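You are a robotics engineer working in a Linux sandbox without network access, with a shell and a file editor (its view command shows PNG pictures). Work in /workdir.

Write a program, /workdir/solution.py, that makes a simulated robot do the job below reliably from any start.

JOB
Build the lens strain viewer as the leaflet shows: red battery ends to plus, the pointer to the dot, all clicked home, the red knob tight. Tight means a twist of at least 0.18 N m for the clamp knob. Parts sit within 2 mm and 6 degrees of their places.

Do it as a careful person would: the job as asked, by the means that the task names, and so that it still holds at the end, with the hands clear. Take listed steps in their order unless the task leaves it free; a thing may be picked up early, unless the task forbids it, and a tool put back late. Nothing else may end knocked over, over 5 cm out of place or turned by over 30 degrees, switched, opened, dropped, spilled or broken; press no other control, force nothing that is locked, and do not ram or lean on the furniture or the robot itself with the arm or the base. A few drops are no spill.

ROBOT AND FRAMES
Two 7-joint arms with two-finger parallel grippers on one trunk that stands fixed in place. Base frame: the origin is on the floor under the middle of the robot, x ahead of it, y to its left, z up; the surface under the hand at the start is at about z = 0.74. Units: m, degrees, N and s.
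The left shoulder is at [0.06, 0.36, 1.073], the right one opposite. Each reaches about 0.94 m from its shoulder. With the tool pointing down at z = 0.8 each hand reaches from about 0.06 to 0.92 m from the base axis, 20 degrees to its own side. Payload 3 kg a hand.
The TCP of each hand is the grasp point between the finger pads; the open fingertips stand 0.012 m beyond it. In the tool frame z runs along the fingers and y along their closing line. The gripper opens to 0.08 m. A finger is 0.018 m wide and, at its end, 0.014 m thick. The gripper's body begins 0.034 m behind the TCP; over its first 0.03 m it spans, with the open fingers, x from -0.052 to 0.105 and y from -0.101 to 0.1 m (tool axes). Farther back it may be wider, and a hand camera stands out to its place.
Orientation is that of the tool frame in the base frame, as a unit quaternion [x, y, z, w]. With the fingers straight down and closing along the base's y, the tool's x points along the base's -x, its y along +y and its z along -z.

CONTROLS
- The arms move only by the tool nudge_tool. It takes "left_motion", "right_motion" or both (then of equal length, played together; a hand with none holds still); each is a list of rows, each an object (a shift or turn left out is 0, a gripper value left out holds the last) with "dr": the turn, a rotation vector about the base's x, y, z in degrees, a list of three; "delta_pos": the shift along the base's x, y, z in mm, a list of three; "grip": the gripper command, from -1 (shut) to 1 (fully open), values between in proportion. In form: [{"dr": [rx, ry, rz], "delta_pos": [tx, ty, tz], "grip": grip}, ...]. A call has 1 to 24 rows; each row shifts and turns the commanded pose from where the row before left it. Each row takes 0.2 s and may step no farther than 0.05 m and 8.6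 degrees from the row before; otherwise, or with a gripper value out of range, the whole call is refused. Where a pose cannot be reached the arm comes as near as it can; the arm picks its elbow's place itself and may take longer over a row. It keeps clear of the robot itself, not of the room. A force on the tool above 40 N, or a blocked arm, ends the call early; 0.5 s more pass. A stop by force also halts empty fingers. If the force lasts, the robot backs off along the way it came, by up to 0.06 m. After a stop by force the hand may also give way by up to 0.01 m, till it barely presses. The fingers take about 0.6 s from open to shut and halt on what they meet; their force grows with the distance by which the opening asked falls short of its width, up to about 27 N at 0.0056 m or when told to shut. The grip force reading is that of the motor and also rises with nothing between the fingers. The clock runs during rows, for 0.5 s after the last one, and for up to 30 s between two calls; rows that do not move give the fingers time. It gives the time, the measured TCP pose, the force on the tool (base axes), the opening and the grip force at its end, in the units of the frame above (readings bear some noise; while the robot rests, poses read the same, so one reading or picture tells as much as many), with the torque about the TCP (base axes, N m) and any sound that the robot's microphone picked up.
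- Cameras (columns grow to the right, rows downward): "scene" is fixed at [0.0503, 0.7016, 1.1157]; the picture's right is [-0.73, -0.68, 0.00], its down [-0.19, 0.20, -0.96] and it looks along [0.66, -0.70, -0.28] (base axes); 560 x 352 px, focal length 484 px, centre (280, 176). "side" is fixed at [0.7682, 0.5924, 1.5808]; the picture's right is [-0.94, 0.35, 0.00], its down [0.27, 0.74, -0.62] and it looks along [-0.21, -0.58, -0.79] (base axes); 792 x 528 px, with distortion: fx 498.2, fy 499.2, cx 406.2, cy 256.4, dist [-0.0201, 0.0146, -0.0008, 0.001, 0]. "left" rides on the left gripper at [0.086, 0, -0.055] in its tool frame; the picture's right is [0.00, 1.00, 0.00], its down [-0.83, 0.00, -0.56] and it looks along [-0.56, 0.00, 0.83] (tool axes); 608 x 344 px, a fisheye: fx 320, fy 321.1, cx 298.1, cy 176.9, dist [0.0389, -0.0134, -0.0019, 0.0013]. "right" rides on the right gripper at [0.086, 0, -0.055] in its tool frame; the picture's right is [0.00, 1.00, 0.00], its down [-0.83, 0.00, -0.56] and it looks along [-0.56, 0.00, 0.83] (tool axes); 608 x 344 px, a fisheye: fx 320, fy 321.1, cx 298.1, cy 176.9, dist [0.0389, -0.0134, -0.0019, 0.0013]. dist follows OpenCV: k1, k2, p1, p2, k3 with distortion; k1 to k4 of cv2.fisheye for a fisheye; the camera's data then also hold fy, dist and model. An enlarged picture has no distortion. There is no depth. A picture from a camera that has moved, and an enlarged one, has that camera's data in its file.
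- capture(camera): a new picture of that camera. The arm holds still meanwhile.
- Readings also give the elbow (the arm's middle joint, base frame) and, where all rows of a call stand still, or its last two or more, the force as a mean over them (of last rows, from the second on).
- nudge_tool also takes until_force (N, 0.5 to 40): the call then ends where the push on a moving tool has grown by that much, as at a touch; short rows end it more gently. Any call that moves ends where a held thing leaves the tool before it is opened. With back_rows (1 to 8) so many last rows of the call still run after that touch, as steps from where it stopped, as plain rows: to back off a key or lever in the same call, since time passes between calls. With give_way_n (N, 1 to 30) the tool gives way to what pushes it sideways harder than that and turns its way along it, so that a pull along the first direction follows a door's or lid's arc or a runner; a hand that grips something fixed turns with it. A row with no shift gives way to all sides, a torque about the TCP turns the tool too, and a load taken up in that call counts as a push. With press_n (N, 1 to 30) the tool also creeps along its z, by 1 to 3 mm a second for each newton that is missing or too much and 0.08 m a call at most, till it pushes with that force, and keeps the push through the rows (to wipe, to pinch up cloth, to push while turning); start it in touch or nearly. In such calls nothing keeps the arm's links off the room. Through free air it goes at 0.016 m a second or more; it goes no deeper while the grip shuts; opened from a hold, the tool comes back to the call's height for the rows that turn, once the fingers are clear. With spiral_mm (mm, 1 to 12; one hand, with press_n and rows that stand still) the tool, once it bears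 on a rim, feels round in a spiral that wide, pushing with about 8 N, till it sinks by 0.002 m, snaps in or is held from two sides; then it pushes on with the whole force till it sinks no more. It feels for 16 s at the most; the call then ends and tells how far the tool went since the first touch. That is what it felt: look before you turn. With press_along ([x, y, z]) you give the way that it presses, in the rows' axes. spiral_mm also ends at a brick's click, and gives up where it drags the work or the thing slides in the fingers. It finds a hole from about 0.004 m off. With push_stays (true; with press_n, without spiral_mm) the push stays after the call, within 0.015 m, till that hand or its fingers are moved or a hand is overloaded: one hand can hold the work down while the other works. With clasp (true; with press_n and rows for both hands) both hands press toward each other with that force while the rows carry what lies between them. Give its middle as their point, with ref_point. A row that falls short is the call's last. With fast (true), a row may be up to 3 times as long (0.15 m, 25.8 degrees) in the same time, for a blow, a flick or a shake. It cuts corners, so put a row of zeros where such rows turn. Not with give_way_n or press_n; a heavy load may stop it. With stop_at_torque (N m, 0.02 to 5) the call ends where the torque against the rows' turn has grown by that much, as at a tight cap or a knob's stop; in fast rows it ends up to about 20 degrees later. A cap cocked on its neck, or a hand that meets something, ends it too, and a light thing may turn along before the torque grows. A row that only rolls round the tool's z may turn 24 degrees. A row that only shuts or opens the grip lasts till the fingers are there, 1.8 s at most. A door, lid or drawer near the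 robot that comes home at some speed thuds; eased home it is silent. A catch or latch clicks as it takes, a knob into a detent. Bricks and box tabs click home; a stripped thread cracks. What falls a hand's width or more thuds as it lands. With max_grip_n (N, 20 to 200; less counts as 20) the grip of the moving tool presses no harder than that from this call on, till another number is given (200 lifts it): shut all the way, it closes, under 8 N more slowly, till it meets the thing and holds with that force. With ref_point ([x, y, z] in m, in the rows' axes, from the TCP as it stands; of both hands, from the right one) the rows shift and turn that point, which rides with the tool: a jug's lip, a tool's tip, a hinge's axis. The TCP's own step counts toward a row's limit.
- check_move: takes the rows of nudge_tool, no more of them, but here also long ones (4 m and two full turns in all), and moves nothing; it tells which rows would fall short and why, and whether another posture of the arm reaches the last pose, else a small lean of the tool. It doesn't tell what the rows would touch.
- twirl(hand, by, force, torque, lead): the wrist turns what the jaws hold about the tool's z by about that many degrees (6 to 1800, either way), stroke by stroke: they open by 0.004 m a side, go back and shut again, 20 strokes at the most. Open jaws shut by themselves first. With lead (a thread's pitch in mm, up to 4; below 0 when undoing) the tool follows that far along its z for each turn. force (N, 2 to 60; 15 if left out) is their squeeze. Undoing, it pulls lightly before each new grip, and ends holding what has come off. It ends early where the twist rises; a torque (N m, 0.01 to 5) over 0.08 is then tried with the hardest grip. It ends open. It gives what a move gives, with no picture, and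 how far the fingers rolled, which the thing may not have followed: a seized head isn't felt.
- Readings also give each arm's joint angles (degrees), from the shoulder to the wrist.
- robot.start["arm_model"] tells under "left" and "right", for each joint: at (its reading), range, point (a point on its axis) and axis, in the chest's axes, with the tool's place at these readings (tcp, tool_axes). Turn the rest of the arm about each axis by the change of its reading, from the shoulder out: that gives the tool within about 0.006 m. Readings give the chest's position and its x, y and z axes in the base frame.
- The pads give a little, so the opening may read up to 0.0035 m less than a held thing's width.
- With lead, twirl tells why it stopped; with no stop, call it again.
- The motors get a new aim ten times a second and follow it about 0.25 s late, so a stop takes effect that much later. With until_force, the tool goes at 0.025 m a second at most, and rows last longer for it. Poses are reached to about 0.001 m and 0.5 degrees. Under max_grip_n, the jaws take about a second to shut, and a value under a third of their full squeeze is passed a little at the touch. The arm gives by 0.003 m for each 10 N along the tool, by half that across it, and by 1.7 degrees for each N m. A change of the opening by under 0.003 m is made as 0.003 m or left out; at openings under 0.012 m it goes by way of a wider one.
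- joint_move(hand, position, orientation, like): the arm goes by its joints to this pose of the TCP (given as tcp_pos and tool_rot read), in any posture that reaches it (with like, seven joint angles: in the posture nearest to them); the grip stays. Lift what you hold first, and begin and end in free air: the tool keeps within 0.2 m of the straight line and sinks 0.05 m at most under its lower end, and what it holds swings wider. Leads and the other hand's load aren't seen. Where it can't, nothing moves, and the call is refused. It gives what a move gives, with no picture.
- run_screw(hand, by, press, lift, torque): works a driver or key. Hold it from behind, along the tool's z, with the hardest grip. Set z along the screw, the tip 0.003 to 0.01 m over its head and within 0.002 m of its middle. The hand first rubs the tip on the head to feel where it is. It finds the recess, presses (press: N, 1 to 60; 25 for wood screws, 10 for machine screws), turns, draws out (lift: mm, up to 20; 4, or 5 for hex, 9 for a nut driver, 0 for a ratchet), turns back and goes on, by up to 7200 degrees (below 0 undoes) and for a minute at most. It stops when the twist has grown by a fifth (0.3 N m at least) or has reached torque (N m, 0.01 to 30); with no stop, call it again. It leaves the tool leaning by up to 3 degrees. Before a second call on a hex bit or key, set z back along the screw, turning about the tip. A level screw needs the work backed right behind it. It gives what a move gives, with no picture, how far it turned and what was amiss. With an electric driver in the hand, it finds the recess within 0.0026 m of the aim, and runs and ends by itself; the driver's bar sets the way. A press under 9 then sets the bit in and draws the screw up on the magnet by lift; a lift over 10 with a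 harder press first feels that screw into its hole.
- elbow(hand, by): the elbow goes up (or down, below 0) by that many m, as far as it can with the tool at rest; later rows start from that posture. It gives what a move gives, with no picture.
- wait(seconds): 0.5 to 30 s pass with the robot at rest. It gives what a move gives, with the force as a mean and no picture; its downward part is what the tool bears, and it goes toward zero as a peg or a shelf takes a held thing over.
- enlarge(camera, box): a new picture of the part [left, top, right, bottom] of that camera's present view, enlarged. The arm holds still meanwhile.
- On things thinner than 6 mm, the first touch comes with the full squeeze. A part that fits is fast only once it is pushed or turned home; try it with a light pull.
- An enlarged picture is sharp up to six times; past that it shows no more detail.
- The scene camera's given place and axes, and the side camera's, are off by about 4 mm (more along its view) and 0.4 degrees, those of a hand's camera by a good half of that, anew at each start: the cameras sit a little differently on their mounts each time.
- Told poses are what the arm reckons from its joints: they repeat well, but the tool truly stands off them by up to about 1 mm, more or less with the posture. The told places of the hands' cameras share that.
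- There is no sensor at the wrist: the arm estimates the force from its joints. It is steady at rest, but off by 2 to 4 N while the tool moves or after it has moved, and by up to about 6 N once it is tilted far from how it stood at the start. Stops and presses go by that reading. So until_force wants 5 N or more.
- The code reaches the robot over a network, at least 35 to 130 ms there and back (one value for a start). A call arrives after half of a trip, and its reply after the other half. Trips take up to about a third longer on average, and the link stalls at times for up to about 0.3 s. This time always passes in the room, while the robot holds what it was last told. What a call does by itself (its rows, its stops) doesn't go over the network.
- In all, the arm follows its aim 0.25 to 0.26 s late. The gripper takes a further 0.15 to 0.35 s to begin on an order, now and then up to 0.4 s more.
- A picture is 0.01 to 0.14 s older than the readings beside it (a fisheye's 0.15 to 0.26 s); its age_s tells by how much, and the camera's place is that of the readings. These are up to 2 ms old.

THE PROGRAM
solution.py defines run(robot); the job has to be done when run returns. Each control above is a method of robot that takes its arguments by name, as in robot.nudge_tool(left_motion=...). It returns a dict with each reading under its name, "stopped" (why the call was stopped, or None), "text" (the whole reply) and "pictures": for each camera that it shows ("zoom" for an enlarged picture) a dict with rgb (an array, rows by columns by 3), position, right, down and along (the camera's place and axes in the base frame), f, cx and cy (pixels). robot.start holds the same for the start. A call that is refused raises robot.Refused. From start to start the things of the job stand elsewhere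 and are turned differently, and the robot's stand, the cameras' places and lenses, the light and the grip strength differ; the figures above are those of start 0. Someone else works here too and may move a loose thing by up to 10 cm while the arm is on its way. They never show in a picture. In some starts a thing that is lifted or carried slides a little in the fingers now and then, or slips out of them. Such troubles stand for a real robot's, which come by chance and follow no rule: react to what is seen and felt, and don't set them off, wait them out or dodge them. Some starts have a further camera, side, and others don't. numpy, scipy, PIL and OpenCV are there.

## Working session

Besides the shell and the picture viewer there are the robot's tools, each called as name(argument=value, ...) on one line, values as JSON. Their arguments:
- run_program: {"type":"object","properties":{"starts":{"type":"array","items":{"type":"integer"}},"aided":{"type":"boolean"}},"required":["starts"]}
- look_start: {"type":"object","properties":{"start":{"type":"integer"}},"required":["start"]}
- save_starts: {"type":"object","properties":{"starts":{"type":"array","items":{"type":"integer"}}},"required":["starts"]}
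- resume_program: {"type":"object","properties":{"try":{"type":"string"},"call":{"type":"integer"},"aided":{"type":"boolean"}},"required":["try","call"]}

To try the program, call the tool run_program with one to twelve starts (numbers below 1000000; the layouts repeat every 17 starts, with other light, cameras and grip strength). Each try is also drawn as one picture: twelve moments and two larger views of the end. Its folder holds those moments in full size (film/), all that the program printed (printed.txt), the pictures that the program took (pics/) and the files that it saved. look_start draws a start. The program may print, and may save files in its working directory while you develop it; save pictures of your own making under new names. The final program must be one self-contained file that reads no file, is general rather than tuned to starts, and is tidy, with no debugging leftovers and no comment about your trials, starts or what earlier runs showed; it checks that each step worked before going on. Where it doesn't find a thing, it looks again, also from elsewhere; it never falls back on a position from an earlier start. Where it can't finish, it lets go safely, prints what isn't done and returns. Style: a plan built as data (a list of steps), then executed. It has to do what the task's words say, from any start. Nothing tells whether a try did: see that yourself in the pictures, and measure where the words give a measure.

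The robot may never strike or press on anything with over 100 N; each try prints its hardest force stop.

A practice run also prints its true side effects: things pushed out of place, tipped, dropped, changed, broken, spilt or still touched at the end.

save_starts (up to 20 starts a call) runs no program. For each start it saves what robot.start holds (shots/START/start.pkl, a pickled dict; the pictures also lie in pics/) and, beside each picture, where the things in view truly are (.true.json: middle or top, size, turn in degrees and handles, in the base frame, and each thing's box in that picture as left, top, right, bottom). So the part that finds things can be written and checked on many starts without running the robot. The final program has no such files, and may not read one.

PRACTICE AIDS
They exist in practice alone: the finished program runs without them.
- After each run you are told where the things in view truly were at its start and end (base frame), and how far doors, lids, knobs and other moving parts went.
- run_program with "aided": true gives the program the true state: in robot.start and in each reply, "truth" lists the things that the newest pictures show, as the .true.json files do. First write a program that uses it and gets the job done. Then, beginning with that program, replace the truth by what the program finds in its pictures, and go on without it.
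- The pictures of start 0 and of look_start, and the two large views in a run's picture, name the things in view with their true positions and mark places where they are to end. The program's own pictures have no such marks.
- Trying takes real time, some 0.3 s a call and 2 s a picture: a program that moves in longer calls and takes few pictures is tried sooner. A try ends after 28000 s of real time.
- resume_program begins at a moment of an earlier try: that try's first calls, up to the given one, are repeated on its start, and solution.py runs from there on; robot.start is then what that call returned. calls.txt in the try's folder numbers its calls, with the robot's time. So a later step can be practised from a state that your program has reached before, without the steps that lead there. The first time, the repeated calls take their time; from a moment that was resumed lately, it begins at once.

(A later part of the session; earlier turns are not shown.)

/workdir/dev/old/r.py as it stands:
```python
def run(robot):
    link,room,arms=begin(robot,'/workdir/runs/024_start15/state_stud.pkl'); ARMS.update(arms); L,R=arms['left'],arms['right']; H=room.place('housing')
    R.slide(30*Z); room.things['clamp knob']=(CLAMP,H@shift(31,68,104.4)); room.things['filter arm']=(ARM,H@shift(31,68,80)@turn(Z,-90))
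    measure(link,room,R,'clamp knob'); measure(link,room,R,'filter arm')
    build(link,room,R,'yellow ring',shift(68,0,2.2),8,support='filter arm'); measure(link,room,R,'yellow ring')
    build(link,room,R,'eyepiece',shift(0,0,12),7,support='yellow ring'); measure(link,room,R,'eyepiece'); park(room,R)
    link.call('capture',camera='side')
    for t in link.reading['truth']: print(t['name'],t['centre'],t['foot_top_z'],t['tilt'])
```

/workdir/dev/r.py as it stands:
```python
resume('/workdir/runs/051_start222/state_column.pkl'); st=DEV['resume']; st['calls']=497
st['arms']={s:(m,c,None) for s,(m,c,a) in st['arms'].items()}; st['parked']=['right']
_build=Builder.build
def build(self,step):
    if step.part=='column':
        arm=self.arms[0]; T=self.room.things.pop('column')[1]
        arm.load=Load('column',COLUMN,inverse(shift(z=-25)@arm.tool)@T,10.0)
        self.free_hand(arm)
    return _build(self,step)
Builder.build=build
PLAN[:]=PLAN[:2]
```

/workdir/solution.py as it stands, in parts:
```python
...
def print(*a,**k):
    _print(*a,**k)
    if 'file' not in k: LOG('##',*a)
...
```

```bash
cd /workdir && cat src/[a-y]_*.py > solution.py && awk 'length>120' solution.py | wc -l && python -c "import solution; print('ok')" && cp solution.py dev/old/solution_057.py && wc -l solution.py && diff dev/old/solution_053.py solution.py
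```

```text
0
ok
2159 solution.py
2033c2033,2036
<         """Lowers the part by way of its lead-in till it touches; tells whether its seat has taken it."""
---
>         """Lowers the part by way of its lead-in till it touches; tells whether its seat has taken it.
> 
>         Only the first pose is trimmed, since from there on the part is to follow what it leans on.
>         """
2035c2038
<         for offset in step.lead or [shift(z=step.entry + 2.5)]:
---
>         for number, offset in enumerate(step.lead or [shift(z=step.entry + 2.5)]):
2039c2042,2043
<             arm.trim(tool, free=Z)
---
>             if number == 0:
>                 arm.trim(tool, free=Z)
2122c2126
<             for outward, height, tilt in ((-1, 25, 6), (-1, 14.5, 6), (0.9, 14.5, 6), (0.7, 11.5, 0))]
---
>             for outward, height, tilt in ((-1, 25, 6), (-1, 14.5, 6), (1.7, 14.5, 6), (1.7, 11.5, 0))]
```

run_program(starts=[230,231,232,233,234,235])

```text
start 230: the program ran to its end; ended at 964 s after 540 calls; force stops 0; side effects: none; picture: runs/057_start230/film.png
truly, at the start (base frame, m): diffuser cup middle [0.436, -0.214, 0.766], turned -91.0 degrees; teal filter ring middle [0.454, -0.339, 0.758], turned -135.0 degrees; filter arm middle [0.617, 0.314, 0.771], turned -92.0 degrees; yellow filter ring middle [0.55, -0.387, 0.758], turned -177.0 degrees; eyepiece middle [0.576, -0.187, 0.766], turned -7.0 degrees; battery middle [0.421, 0.364, 0.759], turned 147.0 degrees; battery middle [0.516, 0.182, 0.759], turned -178.0 degrees; battery cover middle [0.526, 0.273, 0.761], turned -101.0 degrees; lamp module middle [0.654, -0.35, 0.763], turned 135.0 degrees; square column middle [0.608, 0.192, 0.821], turned -92.0 degrees; clamp knob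 middle [0.502, -0.193, 0.759], turned 171.0 degrees; dimmer knob middle [0.651, -0.213, 0.76], turned -105.0 degrees; left strain viewer parts board middle [0.541, 0.274, 0.755], turned -92.0 degrees; right strain viewer parts board middle [0.55, -0.254, 0.75], turned -91.0 degrees; viewer housing middle [0.579, 0.005, 0.764], turned -90.0 degrees
truly, at the end (base frame, m): diffuser cup middle [0.609, 0.007, 0.792], turned -91.0 degrees; teal filter ring middle [0.609, 0.007, 0.804], turned -143.0 degrees; filter arm middle [0.609, 0.034, 0.87], turned -89.0 degrees; yellow filter ring middle [0.609, 0.007, 0.87], turned 139.0 degrees; eyepiece middle [0.609, 0.007, 0.886], turned 0.0 degrees; battery middle [0.54, -0.022, 0.766], turned -90.0 degrees; battery middle [0.54, 0.035, 0.766], turned -90.0 degrees; battery cover middle [0.54, 0.006, 0.783], turned -90.0 degrees; lamp module middle [0.608, 0.007, 0.79], turned 90.0 degrees; square column middle [0.608, 0.075, 0.829], turned -89.0 degrees; clamp knob middle [0.608, 0.075, 0.89], turned -160.0 degrees; dimmer knob middle [0.611, -0.059, 0.786], turned -90.0 degrees
battery 1: built in
battery 2: built in
cover: built in
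dimmer knob: built in
lamp: built in
diffuser cup: built in
teal ring: built in
column: built in
filter arm: built in
clamp knob: built in
yellow ring: built in
eyepiece: built in

start 231: the program ran to its end; ended at 1185 s after 697 calls; force stops 0; side effects: none; picture: runs/057_start231/film.png
truly, at the start (base frame, m): diffuser cup middle [0.358, -0.37, 0.76], turned 88.0 degrees; teal filter ring middle [0.38, -0.442, 0.758], turned 70.0 degrees; filter arm middle [0.561, 0.255, 0.771], turned -92.0 degrees; yellow filter ring middle [0.621, -0.404, 0.761], turned 4.0 degrees; eyepiece middle [0.521, -0.413, 0.766], turned -16.0 degrees; battery middle [0.378, 0.18, 0.759], turned 43.0 degrees; battery middle [0.461, 0.093, 0.759], turned 147.0 degrees; battery cover middle [0.472, 0.266, 0.761], turned -92.0 degrees; lamp module middle [0.487, -0.199, 0.753], turned 31.0 degrees; square column middle [0.553, 0.134, 0.821], turned -92.0 degrees; clamp knob middle [0.405, -0.242, 0.75], turned 4.0 degrees; dimmer knob middle [0.485, -0.504, 0.76], turned 60.0 degrees; right strain viewer parts board middle [0.503, -0.381, 0.75], turned -91.0 degrees; strain viewer leaflet middle [0.813, -0.085, 0.873], turned -75.0 degrees; viewer housing middle [0.529, -0.095, 0.764], turned -90.0 degrees; left strain viewer parts board middle [0.485, 0.216, 0.755], turned -92.0 degrees
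truly, at the end (base frame, m): diffuser cup middle [0.56, -0.095, 0.792], turned 174.0 degrees; teal filter ring middle [0.56, -0.095, 0.804], turned 64.0 degrees; filter arm middle [0.559, -0.068, 0.87], turned -90.0 degrees; yellow filter ring middle [0.56, -0.095, 0.87], turned 4.0 degrees; eyepiece middle [0.56, -0.095, 0.886], turned -16.0 degrees; battery middle [0.491, -0.067, 0.767], turned -90.0 degrees; battery middle [0.491, -0.124, 0.767], turned -91.0 degrees; battery cover middle [0.491, -0.095, 0.783], turned -90.0 degrees; lamp module middle [0.559, -0.095, 0.79], turned -90.0 degrees; square column middle [0.559, -0.027, 0.829], turned -180.0 degrees; clamp knob middle [0.559, -0.027, 0.89], turned -34.0 degrees; dimmer knob middle [0.561, -0.161, 0.786], turned -89.0 degrees
battery 1: the left arm was stopped: stopped (left hand): the held thing left the tool; the commanded pose is now the measured one
battery 1: the battery 1 slipped from its grip
battery 1: built in
battery 2: the left arm was stopped: stopped (left hand): the held thing left the tool; the commanded pose is now the measured one
battery 2: built in
cover: built in
dimmer knob: built in
lamp: built in
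diffuser cup: it is no longer where it was
diffuser cup: built in
teal ring: built in
column: built in
filter arm: built in
clamp knob: built in
yellow ring: built in
eyepiece: built in

start 232: the program ran to its end; ended at 983 s after 555 calls; force stops 0; side effects: none; picture: runs/057_start232/film.png
truly, at the start (base frame, m): diffuser cup middle [0.637, -0.206, 0.766], turned -147.0 degrees; teal filter ring middle [0.541, -0.228, 0.758], turned 174.0 degrees; filter arm middle [0.64, 0.332, 0.771], turned -84.0 degrees; yellow filter ring middle [0.683, -0.327, 0.761], turned -122.0 degrees; eyepiece middle [0.534, -0.379, 0.766], turned -163.0 degrees; battery middle [0.541, 0.386, 0.759], turned 9.0 degrees; battery middle [0.703, 0.159, 0.755], turned -95.0 degrees; battery cover middle [0.48, 0.171, 0.761], turned 173.0 degrees; lamp module middle [0.572, -0.161, 0.763], turned -162.0 degrees; square column middle [0.647, 0.21, 0.821], turned -84.0 degrees; clamp knob middle [0.721, -0.206, 0.759], turned -175.0 degrees; dimmer knob middle [0.647, -0.407, 0.752], turned 178.0 degrees; right strain viewer parts board middle [0.611, -0.269, 0.75], turned -92.0 degrees; left strain viewer parts board middle [0.57, 0.283, 0.755], turned -84.0 degrees; viewer housing middle [0.629, 0.005, 0.764], turned -90.0 degrees; strain viewer leaflet middle [0.896, -0.026, 0.873], turned -97.0 degrees
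truly, at the end (base frame, m): diffuser cup middle [0.659, 0.006, 0.792], turned -140.0 degrees; teal filter ring middle [0.659, 0.006, 0.804], turned 159.0 degrees; filter arm middle [0.659, 0.033, 0.87], turned -90.0 degrees; yellow filter ring middle [0.66, 0.006, 0.87], turned -122.0 degrees; eyepiece middle [0.66, 0.006, 0.886], turned -159.0 degrees; battery middle [0.591, 0.034, 0.767], turned -90.0 degrees; battery middle [0.591, -0.023, 0.767], turned -90.0 degrees; battery cover middle [0.591, 0.005, 0.783], turned 90.0 degrees; lamp module middle [0.659, 0.005, 0.79], turned -90.0 degrees; square column middle [0.659, 0.073, 0.829], turned -90.0 degrees; clamp knob middle [0.659, 0.073, 0.89], turned -161.0 degrees; dimmer knob middle [0.661, -0.061, 0.786], turned -90.0 degrees
battery 1: built in
battery 2: built in
cover: built in
dimmer knob: built in
lamp: built in
diffuser cup: built in
teal ring: built in
column: built in
filter arm: built in
clamp knob: built in
yellow ring: built in
eyepiece: built in

start 233: the program ran to its end; ended at 1270 s after 733 calls; force stops 0; side effects: none; picture: runs/057_start233/film.png
truly, at the start (base frame, m): diffuser cup middle [0.586, -0.086, 0.762], turned 61.0 degrees; teal filter ring middle [0.648, -0.248, 0.758], turned 133.0 degrees; filter arm middle [0.609, 0.369, 0.771], turned -102.0 degrees; yellow filter ring middle [0.546, -0.18, 0.761], turned -90.0 degrees; eyepiece middle [0.409, -0.268, 0.76], turned -22.0 degrees; battery middle [0.442, 0.435, 0.759], turned 14.0 degrees; battery middle [0.456, 0.237, 0.759], turned -52.0 degrees; battery cover middle [0.522, 0.395, 0.761], turned -102.0 degrees; lamp module middle [0.478, -0.249, 0.763], turned -116.0 degrees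; square column middle [0.579, 0.25, 0.821], turned -102.0 degrees; clamp knob middle [0.685, -0.156, 0.75], turned 39.0 degrees; dimmer knob middle [0.432, -0.183, 0.76], turned -72.0 degrees; left strain viewer parts board middle [0.527, 0.343, 0.755], turned -102.0 degrees; viewer housing middle [0.579, 0.055, 0.764], turned -90.0 degrees; right strain viewer parts board middle [0.549, -0.225, 0.75], turned -90.0 degrees; strain viewer leaflet middle [0.897, 0.053, 0.873], turned -74.0 degrees
truly, at the end (base frame, m): diffuser cup middle [0.607, 0.056, 0.792], turned 74.0 degrees; teal filter ring middle [0.607, 0.056, 0.804], turned 136.0 degrees; filter arm middle [0.607, 0.083, 0.87], turned -89.0 degrees; yellow filter ring middle [0.607, 0.056, 0.87], turned -77.0 degrees; eyepiece middle [0.608, 0.056, 0.886], turned 26.0 degrees; battery middle [0.539, 0.083, 0.766], turned -89.0 degrees; battery middle [0.539, 0.026, 0.767], turned -90.0 degrees; battery cover middle [0.539, 0.055, 0.783], turned -89.0 degrees; lamp module middle [0.607, 0.055, 0.79], turned -89.0 degrees; square column middle [0.606, 0.123, 0.829], turned -179.0 degrees; clamp knob middle [0.606, 0.123, 0.89], turned 70.0 degrees; dimmer knob middle [0.609, -0.011, 0.786], turned -89.0 degrees
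battery 1: built in
battery 2: built in
cover: built in
dimmer knob: built in
lamp: the hand can't bring it home with this grip
while freeing the right hand: there is no free spot
lamp: built in
diffuser cup: built in
teal ring: built in
column: built in
filter arm: built in
clamp knob: built in
yellow ring: built in
eyepiece: built in

start 234: the program ran to its end; ended at 986 s after 566 calls; force stops 0; side effects: none; picture: runs/057_start234/film.png
truly, at the start (base frame, m): diffuser cup middle [0.409, -0.288, 0.766], turned -69.0 degrees; teal filter ring middle [0.519, -0.318, 0.758], turned 79.0 degrees; filter arm middle [0.513, 0.372, 0.771], turned -96.0 degrees; yellow filter ring middle [0.451, -0.194, 0.761], turned 26.0 degrees; eyepiece middle [0.571, -0.148, 0.76], turned -90.0 degrees; battery middle [0.556, 0.231, 0.747], turned 86.0 degrees; battery middle [0.443, 0.247, 0.759], turned 34.0 degrees; battery cover middle [0.317, 0.283, 0.761], turned -28.0 degrees; lamp module middle [0.346, -0.16, 0.764], turned -80.0 degrees; square column middle [0.494, 0.252, 0.821], turned -96.0 degrees; clamp knob middle [0.432, -0.107, 0.759], turned 40.0 degrees; dimmer knob middle [0.405, -0.349, 0.76], turned 177.0 degrees; right strain viewer parts board middle [0.444, -0.229, 0.75], turned -80.0 degrees; strain viewer leaflet middle [0.719, -0.006, 0.873], turned -94.0 degrees; viewer housing middle [0.479, 0.055, 0.764], turned -90.0 degrees; left strain viewer parts board middle [0.434, 0.339, 0.755], turned -96.0 degrees
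truly, at the end (base frame, m): diffuser cup middle [0.509, 0.055, 0.792], turned -68.0 degrees; teal filter ring middle [0.509, 0.055, 0.804], turned 79.0 degrees; filter arm middle [0.509, 0.082, 0.87], turned -90.0 degrees; yellow filter ring middle [0.509, 0.055, 0.87], turned 19.0 degrees; eyepiece middle [0.509, 0.056, 0.886], turned -56.0 degrees; battery middle [0.441, 0.026, 0.767], turned -90.0 degrees; battery middle [0.441, 0.084, 0.766], turned -90.0 degrees; battery cover middle [0.441, 0.055, 0.783], turned -90.0 degrees; lamp module middle [0.509, 0.055, 0.791], turned -90.0 degrees; square column middle [0.509, 0.123, 0.829], turned -180.0 degrees; clamp knob middle [0.509, 0.123, 0.89], turned 39.0 degrees; dimmer knob middle [0.511, -0.011, 0.786], turned -89.0 degrees
battery 1: built in
battery 2: built in
cover: built in
dimmer knob: built in
lamp: built in
diffuser cup: built in
teal ring: built in
column: built in
filter arm: built in
clamp knob: built in
yellow ring: built in
eyepiece: built in

start 235: the program ran to its end; ended at 1185 s after 664 calls; force stops 0; side effects: none; picture: runs/057_start235/film.png
truly, at the start (base frame, m): diffuser cup middle [0.561, -0.241, 0.766], turned -11.0 degrees; teal filter ring middle [0.476, -0.446, 0.758], turned 124.0 degrees; filter arm middle [0.604, 0.316, 0.771], turned -84.0 degrees; yellow filter ring middle [0.549, -0.327, 0.761], turned -50.0 degrees; eyepiece middle [0.562, -0.465, 0.76], turned 66.0 degrees; battery middle [0.469, 0.171, 0.759], turned 161.0 degrees; battery middle [0.654, 0.156, 0.759], turned -174.0 degrees; battery cover middle [0.492, 0.313, 0.761], turned -49.0 degrees; lamp module middle [0.427, -0.221, 0.763], turned 146.0 degrees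; square column middle [0.612, 0.194, 0.821], turned -84.0 degrees; clamp knob middle [0.676, -0.198, 0.754], turned -86.0 degrees; dimmer knob middle [0.683, -0.278, 0.752], turned -84.0 degrees; left strain viewer parts board middle [0.534, 0.266, 0.755], turned -84.0 degrees; right strain viewer parts board middle [0.547, -0.327, 0.75], turned -85.0 degrees; viewer housing middle [0.579, -0.045, 0.764], turned -90.0 degrees; strain viewer leaflet middle [0.803, -0.011, 0.873], turned -91.0 degrees
truly, at the end (base frame, m): diffuser cup middle [0.609, -0.044, 0.792], turned -11.0 degrees; teal filter ring middle [0.609, -0.044, 0.804], turned 126.0 degrees; filter arm middle [0.609, -0.017, 0.87], turned -90.0 degrees; yellow filter ring middle [0.609, -0.044, 0.87], turned -50.0 degrees; eyepiece middle [0.609, -0.043, 0.886], turned 19.0 degrees; battery middle [0.541, -0.073, 0.766], turned -90.0 degrees; battery middle [0.541, -0.015, 0.766], turned -90.0 degrees; battery cover middle [0.541, -0.044, 0.783], turned -90.0 degrees; lamp module middle [0.609, -0.044, 0.79], turned 90.0 degrees; square column middle [0.609, 0.024, 0.829], turned 0.0 degrees; clamp knob middle [0.609, 0.024, 0.89], turned 32.0 degrees; dimmer knob middle [0.611, -0.11, 0.786], turned -90.0 degrees
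battery 1: built in
battery 2: built in
cover: built in
dimmer knob: the right arm was stopped: stopped in row 9 (right hand): the held thing left the tool; the commanded pose is now the measured one
dimmer knob: built in
lamp: built in
diffuser cup: built in
teal ring: built in
column: built in
filter arm: built in
clamp knob: built in
yellow ring: built in
eyepiece: built in
```

```bash
cd /workdir && cmp solution.py dev/old/solution_057.py && echo same; ls runs/057_start234 runs/057_start234/film; head -5 runs/057_start234/calls.txt | cut -c1-300; for s in 230 231 232 233 234 235; do echo == $s; grep -n -i -E "heard|snap|click|crack|thud|torque asked" runs/057_start$s/calls.txt | cut -c1-160; done
```

```text
same
runs/057_start234:
calls.txt
film
film.png
pics
printed.txt
solution.py

runs/057_start234/film:
00_0s.png
01_29s.png
02_69s.png
03_144s.png
04_182s.png
05_227s.png
06_301s.png
07_378s.png
08_465s.png
09_577s.png
10_824s.png
11_986s.png
1 1.7 s joint_move
2 2.4 s nudge_tool
3 4.3 s joint_move
4 5.1 s nudge_tool
5 5.1 s enlarge
== 230
== 231
== 232
== 233
== 234
== 235
```

View /workdir/runs/057_start234/film.png

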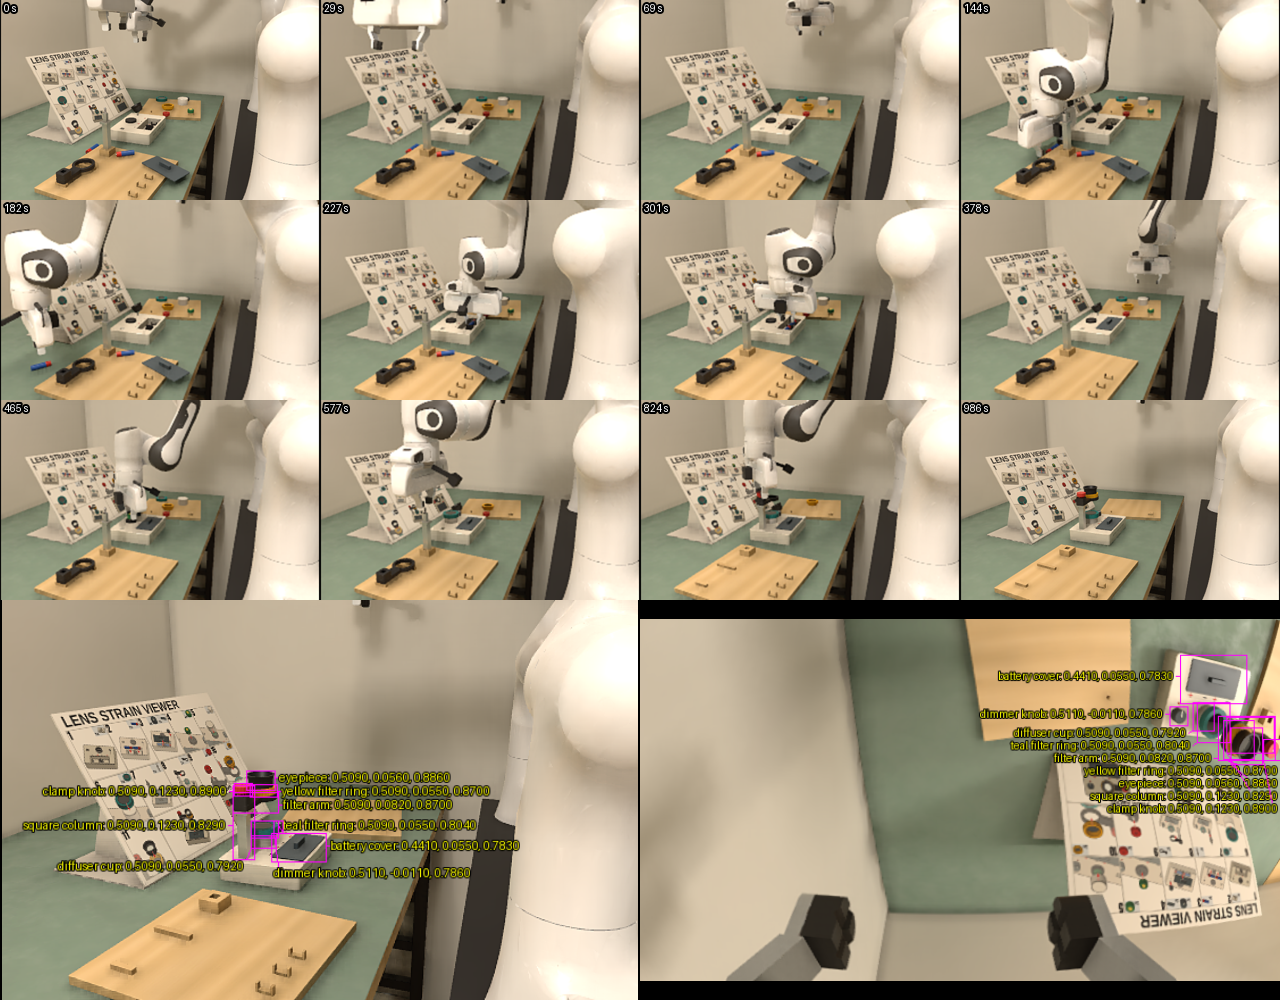

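```bash
cd /workdir && cat src/k_build.py src/l_plan.py
```

```text
# ---------------------------------------------------------------- handling the parts

class Builder(Scout):
    """Carries out the steps of the plan."""

    def __init__(self, robot):
        super().__init__(robot)
        self.fast = set()

    def build(self, step):
        """Does a step, and starts it again after a trouble; tells whether it is done."""
        self.room.lain, self.room.tried = [], []
        for _ in range(8):
            try:
                if self.room.area is None:
                    self.survey()
                arm, hold = self.fetch(step)
                self.insert(arm, step, inverse(self.seat(step)) @ hold.goal)
                return True
            except Trouble as trouble:
                print(f"{step.part}: {trouble}")
                for arm in self.arms:
                    self.free_hand(arm)
                if isinstance(trouble, Lost):
                    break
        return False

    def free_hand(self, arm):
        """Lifts a hand clear and sets down what it holds: on a free spot, or failing that right below."""
        for way_out in (self.put_aside, self.put_below):
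            try:
                if arm.load:
                    self.check_load(arm)
                return way_out(arm)
            except Trouble as trouble:
                print(f"while freeing the {arm.side} hand: {trouble}")

    def check_load(self, arm):
        """Finds out whether a part is gone from the fingers, or has slid past the pads to where it is thinner."""
        arm.open_to(0)
        if arm.gap < 1:
            self.last_seen[arm.load.name], arm.load = arm.tool[:3, 3], None
        elif arm.slipped:
            arm.load = arm.load._replace(T=shift(z=22) @ arm.load.T, width=arm.gap + 0.7)
            self.sight_load(arm)

    def put_aside(self, arm):
        if arm not in self.parked:
            arm.aim = arm.tool
            arm.feel(35 * Z, 15, 5)
        if arm.load:
            errand = Freeing(self.room, arm, arm.load.name, arm.tool[:3, 3])
            goal = errand.goal(inverse(arm.load.T), arm.load.width, -1)[1]
            if goal is None:
                raise Trouble("there is no free spot")
            self.set_down(arm, goal)

    def put_below(self, arm):
        if arm.load:
            arm.feel((TABLE_HEIGHT - arm.tool[2, 3]) * Z, 8, 5)
            self.let_go(arm)

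    # ---- taking a part

    def fetch(self, step):
        """Takes a part with a grip that can build it in. Where it lies badly, it is first set down better."""
        for moves in range(5):
            if any(arm.load for arm in self.arms):
                raise Lost("a hand is not free")
            views = self.locate(step)
            errand, hold = self.choose(step, moves)
            self.pick(errand, hold, views)
            if isinstance(errand, Building):
                return errand.arm, hold
            self.set_down(errand.arm, hold.goal)
        raise Trouble("it does not come to lie so that it can be built in")

    def choose(self, step, moves):
        """The errand to do next with a part, and the hold for it."""
        room, name, seat = self.room, step.part, self.seat(step)
        kind, point = kind_of(name), room.middle(name)
        room.lain.append(room.place(name))
        leans = (0, 0) if step.finish == "screw" else (24 if moves < 3 and kind.shape is not COLUMN else 48, 48)
        errands = []
        for arm in self.arms_for(point):
            errands += [Building(room, arm, name, seat, leans[0]), Moving(room, arm, name, point),
                        Building(room, arm, name, seat, leans[1])]
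        if kind.shape is LAMP and not self.heading_known:
            errands = [errand for errand in errands if not isinstance(errand, Building)]
        if kind.rests == (0,) and room.place(name)[2, 2] < 0.7:
            errands += [Tipping(room, arm, name, point) for arm in self.arms_for(point)]
        errands += [Freeing(room, arm, name, point) for arm in self.arms_for(point)]
        for margin, errand in product((1, -0.3), errands):
            hold = choose_hold(errand, margin)
            if hold:
                room.tried.append(room.place(name) @ hold.grip)
                return errand, hold
        self.survey()
        raise Trouble("no hand can get at it")

    def pick(self, errand, hold, views):
        room, arm, name = self.room, errand.arm, errand.name
        shape, T = room.things[name]
        way = way_in(T @ hold.grip)
        arm.open_to(hold.opening)
        self.go(arm, shift(*-40 * way) @ T @ hold.grip)
        view = arm.look(room.middle(name), shape.reach + 12)
        check, match = (fit(shape, T, each, (1.5, 0.8, 0.4), (2, 2, 2, 3, 3, 3), others=room.bodies(name))
                        for each in ([view], [view, *views]))
        if check.share < 0.45 and check.surplus < -10:
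            raise Trouble("it is no longer where it was")
        tool = match.T @ hold.grip
        arm.trim(shift(*-40 * way) @ tool, 0.4)
        if arm.feel(40 * way, 8, 4):
            if (tool[:3, 3] - arm.tool[:3, 3]) @ way > 3:
                arm.feel(-40 * way, 15, 5)
                self.survey()
                raise Trouble("the hand met something on its way down")
            arm.slide(-0.8 * way)
        shut = arm.open_to(0)
        arm.rest()
        least = 6 if isinstance(errand, (Freeing, Tipping)) else hold.width - 4.5
        if not (shut and least < arm.gap < hold.width + 2):
            arm.open_to(hold.opening)
            raise Trouble("the fingers did not close on it as planned")
        del room.things[name]
        arm.load = Load(name, shape, inverse(hold.grip), arm.gap + 0.7)
        if arm.feel(25 * Z, 14, 4):
            self.let_go(arm)
            raise Trouble("it did not come up with the hand")

    def sight_load(self, arm):
        """Measures how the part lies in the fingers; tells whether that worked."""
        load, kind = arm.load, kind_of(arm.load.name)
        view = arm.look(apply(arm.tool @ load.T, load.shape.middle), load.shape.reach + 10)
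        slips = [shift(x, 0, z + 6) @ turn(Y, a) @ shift(z=-6)
                 for x, z, a in product((0, -5, 5), (0, -3, 4, 8), (0, -12, 12, -24, 24))]
        match = likeliest([view], kind, [view.tool @ slip @ load.T for slip in slips], self.room.bodies(),
                          (2, 0.4, 2, 0.7, 5, 1), view.tool)
        if match.share < 0.55 or paintwork([view], kind, match.T, self.room.bodies()) < -0.45:
            return False
        T = keyed([view], kind, match.T, []) if kind.shape is DIMMER else None
        spin = 0 if T is None else heading((inverse(match.T) @ T)[:3, 0])
        arm.load = load._replace(T=inverse(view.tool) @ match.T @ turn(Z, spin if abs(spin) > 3 else 0.3 * spin))
        return True

    def let_go(self, arm):
        """Opens the fingers as far as there is space, records the part and lifts the hand off it."""
        load, tool = arm.load, arm.tool
        plays = (play for play in (16, 12, 8, 5) if self.room.hand_space(tool, load.width + play) > 2)
        arm.load = None
        arm.open_to(load.width + next(plays, 3.5))
        arm.rest(3)
        self.room.things[load.name] = (load.shape, tool @ load.T)
        arm.aim = arm.tool
        arm.feel(-32 * way_in(tool), 12, 5)

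    def set_down(self, arm, goal):
        self.go(arm, shift(z=22) @ goal @ inverse(arm.load.T))
        self.sight_load(arm)
        tool = shift(z=22) @ goal @ inverse(arm.load.T)
        if self.room.hand_space(shift(z=-21) @ tool, arm.gap) > 0:
            arm.move([tool], 5)
        if arm.feel(-34 * Z, 6):
            arm.slide(0.5 * Z)
        self.let_go(arm)

    # ---- building it in

    def insert(self, arm, step, spin):
        """Puts the held part into its seat, turned by `spin` about its own z."""
        self.approach(arm, step, spin)
        keyed_part = step.finish == "click" and kind_of(step.part).round and step.seat[2, 2] > 0.9
        for attempt, twisted in enumerate((0, 0, 9, -9, 18, -18) if keyed_part else (0, 0, 0, 0)):
            goal = self.sight_seat(arm, step, spin) @ turn(Z, twisted)
            clicks = self.link.clicks
            if self.lower(arm, step, goal, feeling=attempt > 0):
                done = {"click": self.click_in, "rest": self.rest_in, "screw": self.screw_on}[step.finish]
                if done(arm, step, goal, clicks):
                    return self.confirm(arm, step, goal)
            self.draw_out(arm, step, goal)
        raise Trouble("it does not go into its seat")

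    def draw_out(self, arm, step, goal):
        """Lifts the part off its seat again, and makes sure that nothing comes along with it."""
        arm.aim = arm.tool
        arm.feel((step.entry + 10 - self.height(arm, goal)) * Z, 15, 3)
        if not self.sight_support(arm, step):
            self.put_below(arm)
            raise Trouble(f"the {step.on} did not stay in its place")

    def approach(self, arm, step, spin):
        """Brings the part high over its seat and makes sure of the housing from there."""
        for _ in range(3):
            self.go(arm, shift(z=step.entry + 60) @ self.seat(step) @ spin @ inverse(arm.load.T))
            view = arm.look(self.room.place("housing")[:3, 3], 125)
            held = (arm.load.shape, view.tool @ arm.load.T)
            if self.fit_housing([view], [held]):
                if step.on == "filter arm":
                    self.fit_swivel(view, held)
                return
            self.seek_housing(arm)
        raise Trouble("the housing does not show under the hand")

    def fit_swivel(self, view, held):
        """Measures how far the knob has dragged the filter arm round, within its play on the column."""
        T, others = self.room.place("filter arm"), [*self.room.bodies("filter arm"), held]
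        matches = [fit(ARM, T @ turn(Z, a), [view], (2.5, 1.5, 0.8, 0.4), (0.5, 0.5, 0.5, 0.02, 0.02, 3), others=others)
                   for a in (0, -3, 3)]
        self.room.correct("filter arm", max(matches, key=lambda match: match.share).T)

    def sight_seat(self, arm, step, spin):
        """Holds the part just over its seat, looks at both, and gives the pose at which the part is to end."""
        room = self.room
        for _ in range(3):
            before = arm.load.T
            tool = self.seat(step) @ spin @ inverse(before)
            if room.hand_space(tool, arm.gap) < -1 or room.posture(arm, tool) is None \
                    or (step.finish == "screw" and angle(tool[:3, 2], -Z) > 3):
                raise Trouble("the hand can't bring it home with this grip")
            heights = step.entry + np.arange(12, 61, 3)
            height = next((h for h in heights if room.load_space(arm, shift(z=h) @ tool) > 10), heights[-1])
            stop = arm.follow([shift(z=height) @ tool], 8, until_force=10)
            if stop:
                raise Trouble(f"the hand was stopped over its seat: {stop}")
            arm.rest(1)
            if not self.sight_load(arm):
                raise Trouble("it does not show well in the fingers")
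            distance, turned = apart(before, arm.load.T)
            if distance > 5 or turned > 6:
                continue
            if self.sight_support(arm, step):
                return self.seat(step) @ spin
            self.approach(arm, step, spin)
        raise Trouble(f"the {step.on} does not show well under it")

    def sight_support(self, arm, step):
        """Measures anew the thing that is to take the held part; tells whether it shows about where it was."""
        view = arm.look(self.seat(step)[:3, 3], 90)
        shape, T = self.room.things[step.on]
        match = fit(shape, T, [view], (2.5, 1.5, 0.8, 0.4), (2, 2, 0.5, 0.02, 0.02, 1),
                    others=[*self.room.bodies(step.on), (arm.load.shape, view.tool @ arm.load.T)])
        if match.share > 0.5:
            self.room.correct(step.on, match.T)
        return match.share > 0.5

    @staticmethod
    def height(arm, goal):
        """How far the held part is above its goal."""
        return (arm.tool @ arm.load.T)[2, 3] - goal[2, 3]

    def lower(self, arm, step, goal, feeling):
        """Lowers the part by way of its lead-in till it touches; tells whether its seat has taken it.

        Only the first pose is trimmed, since from there on the part is to follow what it leans on.
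        """
        seat, before = pose(goal[:3, 3], self.room.place(step.on)[:3, :3]), arm.aim
        for number, offset in enumerate(step.lead or [shift(z=step.entry + 2.5)]):
            tool = seat @ offset @ inverse(seat) @ goal @ inverse(arm.load.T)
            if arm.follow([tool @ inverse(before) @ arm.aim], 3, until_force=8) or arm.tool[2, 3] > tool[2, 3] + 2.5:
                return False
            if number == 0:
                arm.trim(tool, free=Z)
            before = tool
        arm.feel(-(step.entry + 4) * Z)
        if feeling and not step.lead and self.height(arm, goal) > step.bite:
            arm.nudge([STILL] * 4, press_n=9, spiral_mm=3, press_along=[0, 0, -1])
            arm.aim = arm.tool
        return self.height(arm, goal) <= step.bite

    def click_in(self, arm, step, goal, clicks):
        """Pushes the part till it clicks: held in the fingers, and failing that with the fingertips on its top."""
        def clicked():
            return self.link.clicks > clicks

        if not arm.press(clicked) and self.sight_load(arm) and not close_to(arm.tool @ arm.load.T, goal, 4.5, 8):
            return False
        self.let_go(arm)
        if not clicked():
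            shape, T = self.room.things[step.part]
            top = np.r_[self.room.middle(step.part)[:2], apply(T, shape.points)[:, 2].max()]
            arm.open_to(0)
            arm.move([frame(top + 30 * Z, -Z, arm.tool[:3, 0])], 10)
            arm.feel(-24 * Z)
            arm.press(clicked)
            arm.feel(32 * Z, 12, 5)
        if clicked():
            self.fast.add(step.part)
        else:
            print(f"{step.part}: pressed in fully, but no click was heard")
        return True

    def rest_in(self, arm, step, goal, clicks):
        if not arm.press(lambda: self.height(arm, goal) < 1.2):
            return False
        self.let_go(arm)
        return True

    def screw_on(self, arm, step, goal, clicks):
        """Runs the knob down till the twist rises at the thread's end, as told by the turns made or by the height."""
        load, arm.load = arm.load, None
        self.fast.add(step.part)
        self.room.things[step.part] = (load.shape, goal)
        tight, turns = False, 0
        for _ in range(6):
            reply = self.link.call("twirl", hand=arm.side, by=900, force=15, torque=KNOB_TORQUE, lead=THREAD_PITCH)
            arm.aim, turns = arm.tool, turns + abs(reply["fingers rolled"]) / 360
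            down = turns > THREAD_TURNS - 1 or (arm.tool @ load.T)[2, 3] - goal[2, 3] < 1.5
            tight = down and "torque asked" in str(reply["stopped"])
            if tight:
                break
        arm.feel(32 * Z, 12, 5)
        if not tight:
            raise Lost("it does not come tight")
        return True

    def confirm(self, arm, step, goal):
        """Makes sure by pictures that the part sits where it should, and records it as built in."""
        room, kind, fast = self.room, kind_of(step.part), step.part in self.fast
        point, doubtful = apply(goal, kind.shape.middle), step.finish == "click" and not fast
        tipped = [shift(*point + 6 * Z) @ turn(axis, a) @ shift(*-point) for axis, a in product((X, Y), (-18, 18))]

        def sits(views, T):
            starts = [T] + [tip @ T for tip in tipped if doubtful]
            match = likeliest(views, kind, starts, room.bodies(step.part), (2, 2, 2, 3, 3, 3))
            return match.share > 0.5 and close_to(match.T, T, *((4, 9) if fast else (2.5, 5)))

        if doubtful or not sits([arm.look(point, kind.shape.reach + 15)], goal):
            views = list(self.look_round(arm, point, 200, 110, 2 + doubtful, step.part))
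            self.fit_housing(views)
            if not sits(views, self.seat(step)):
                raise (Lost if fast else Trouble)("it does not sit in its seat")
        room.things[step.part] = (kind.shape, self.seat(step))
        room.built.append(step.part)


# ---------------------------------------------------------------- the plan, in the leaflet's order

KNOB_TORQUE = 0.27  # N m, with a margin over the 0.18 asked for, since the wrist's reading is rough
THREAD_PITCH, THREAD_TURNS = 1.0, 6


def wall_end_first(side):
    """A battery's way in: its outer end dips in and goes against the wall, so that the other clears the divider."""
    return [shift(0, side * outward, height) @ turn(X, -side * tilt)
            for outward, height, tilt in ((-1, 25, 6), (-1, 14.5, 6), (1.7, 14.5, 6), (1.7, 11.5, 0))]


# on: the thing that takes the part. seat: the part's pose in that thing's frame. entry: how far over the seat the two
# begin to fit closely. bite: from how far over the seat the part is surely guided. finish: how it goes home.
# lead: the shifts and turns off the seat, in that thing's axes, by which it goes in, unless it goes straight down.
Step = namedtuple("Step", "part on seat entry bite finish lead", defaults=[()])
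PLAN = [
    Step("battery 1", "housing", frame((-37, -28.5, -12.5), -Y), 19.5, 9, "click", wall_end_first(-1)),
    Step("battery 2", "housing", frame((-37, 28.5, -12.5), -Y), 19.5, 9, "click", wall_end_first(1)),
    Step("cover", "housing", shift(-37, 0, -3.3) @ turn(Z, 90), 3.3, 2.4, "click"),
    Step("dimmer knob", "housing", shift(33, -66, -0.3) @ turn(Z, 180), 9, 6, "click"),
    Step("lamp", "housing", shift(31, 0, 7.6), 7.8, 6.7, "click"),
    Step("diffuser cup", "housing", shift(31), 7.7, 5, "rest"),
    Step("teal ring", "diffuser cup", shift(z=19), 9, 6, "rest"),
    Step("column", "housing", shift(31, 68, -16.4), 16.4, 12, "click"),
    Step("filter arm", "column", shift(z=96.2) @ turn(Z, -90), 23, 18, "rest"),
    Step("clamp knob", "column", shift(z=120.2), 15, 10, "screw"),
    Step("yellow ring", "filter arm", shift(68, 0, 2), 8, 5, "rest"),
    Step("eyepiece", "yellow ring", shift(z=12), 7, 4, "rest"),
]


def run(robot):
    builder = Builder(robot)
    for number, step in enumerate(PLAN):
        if not builder.build(step):
            print("Not done:", ", ".join(left.part for left in PLAN[number:]))
            break
        print(f"{step.part}: built in")
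    try:
        builder.park()
    except Trouble as trouble:
        print(f"The hands are not back at rest: {trouble}")
```

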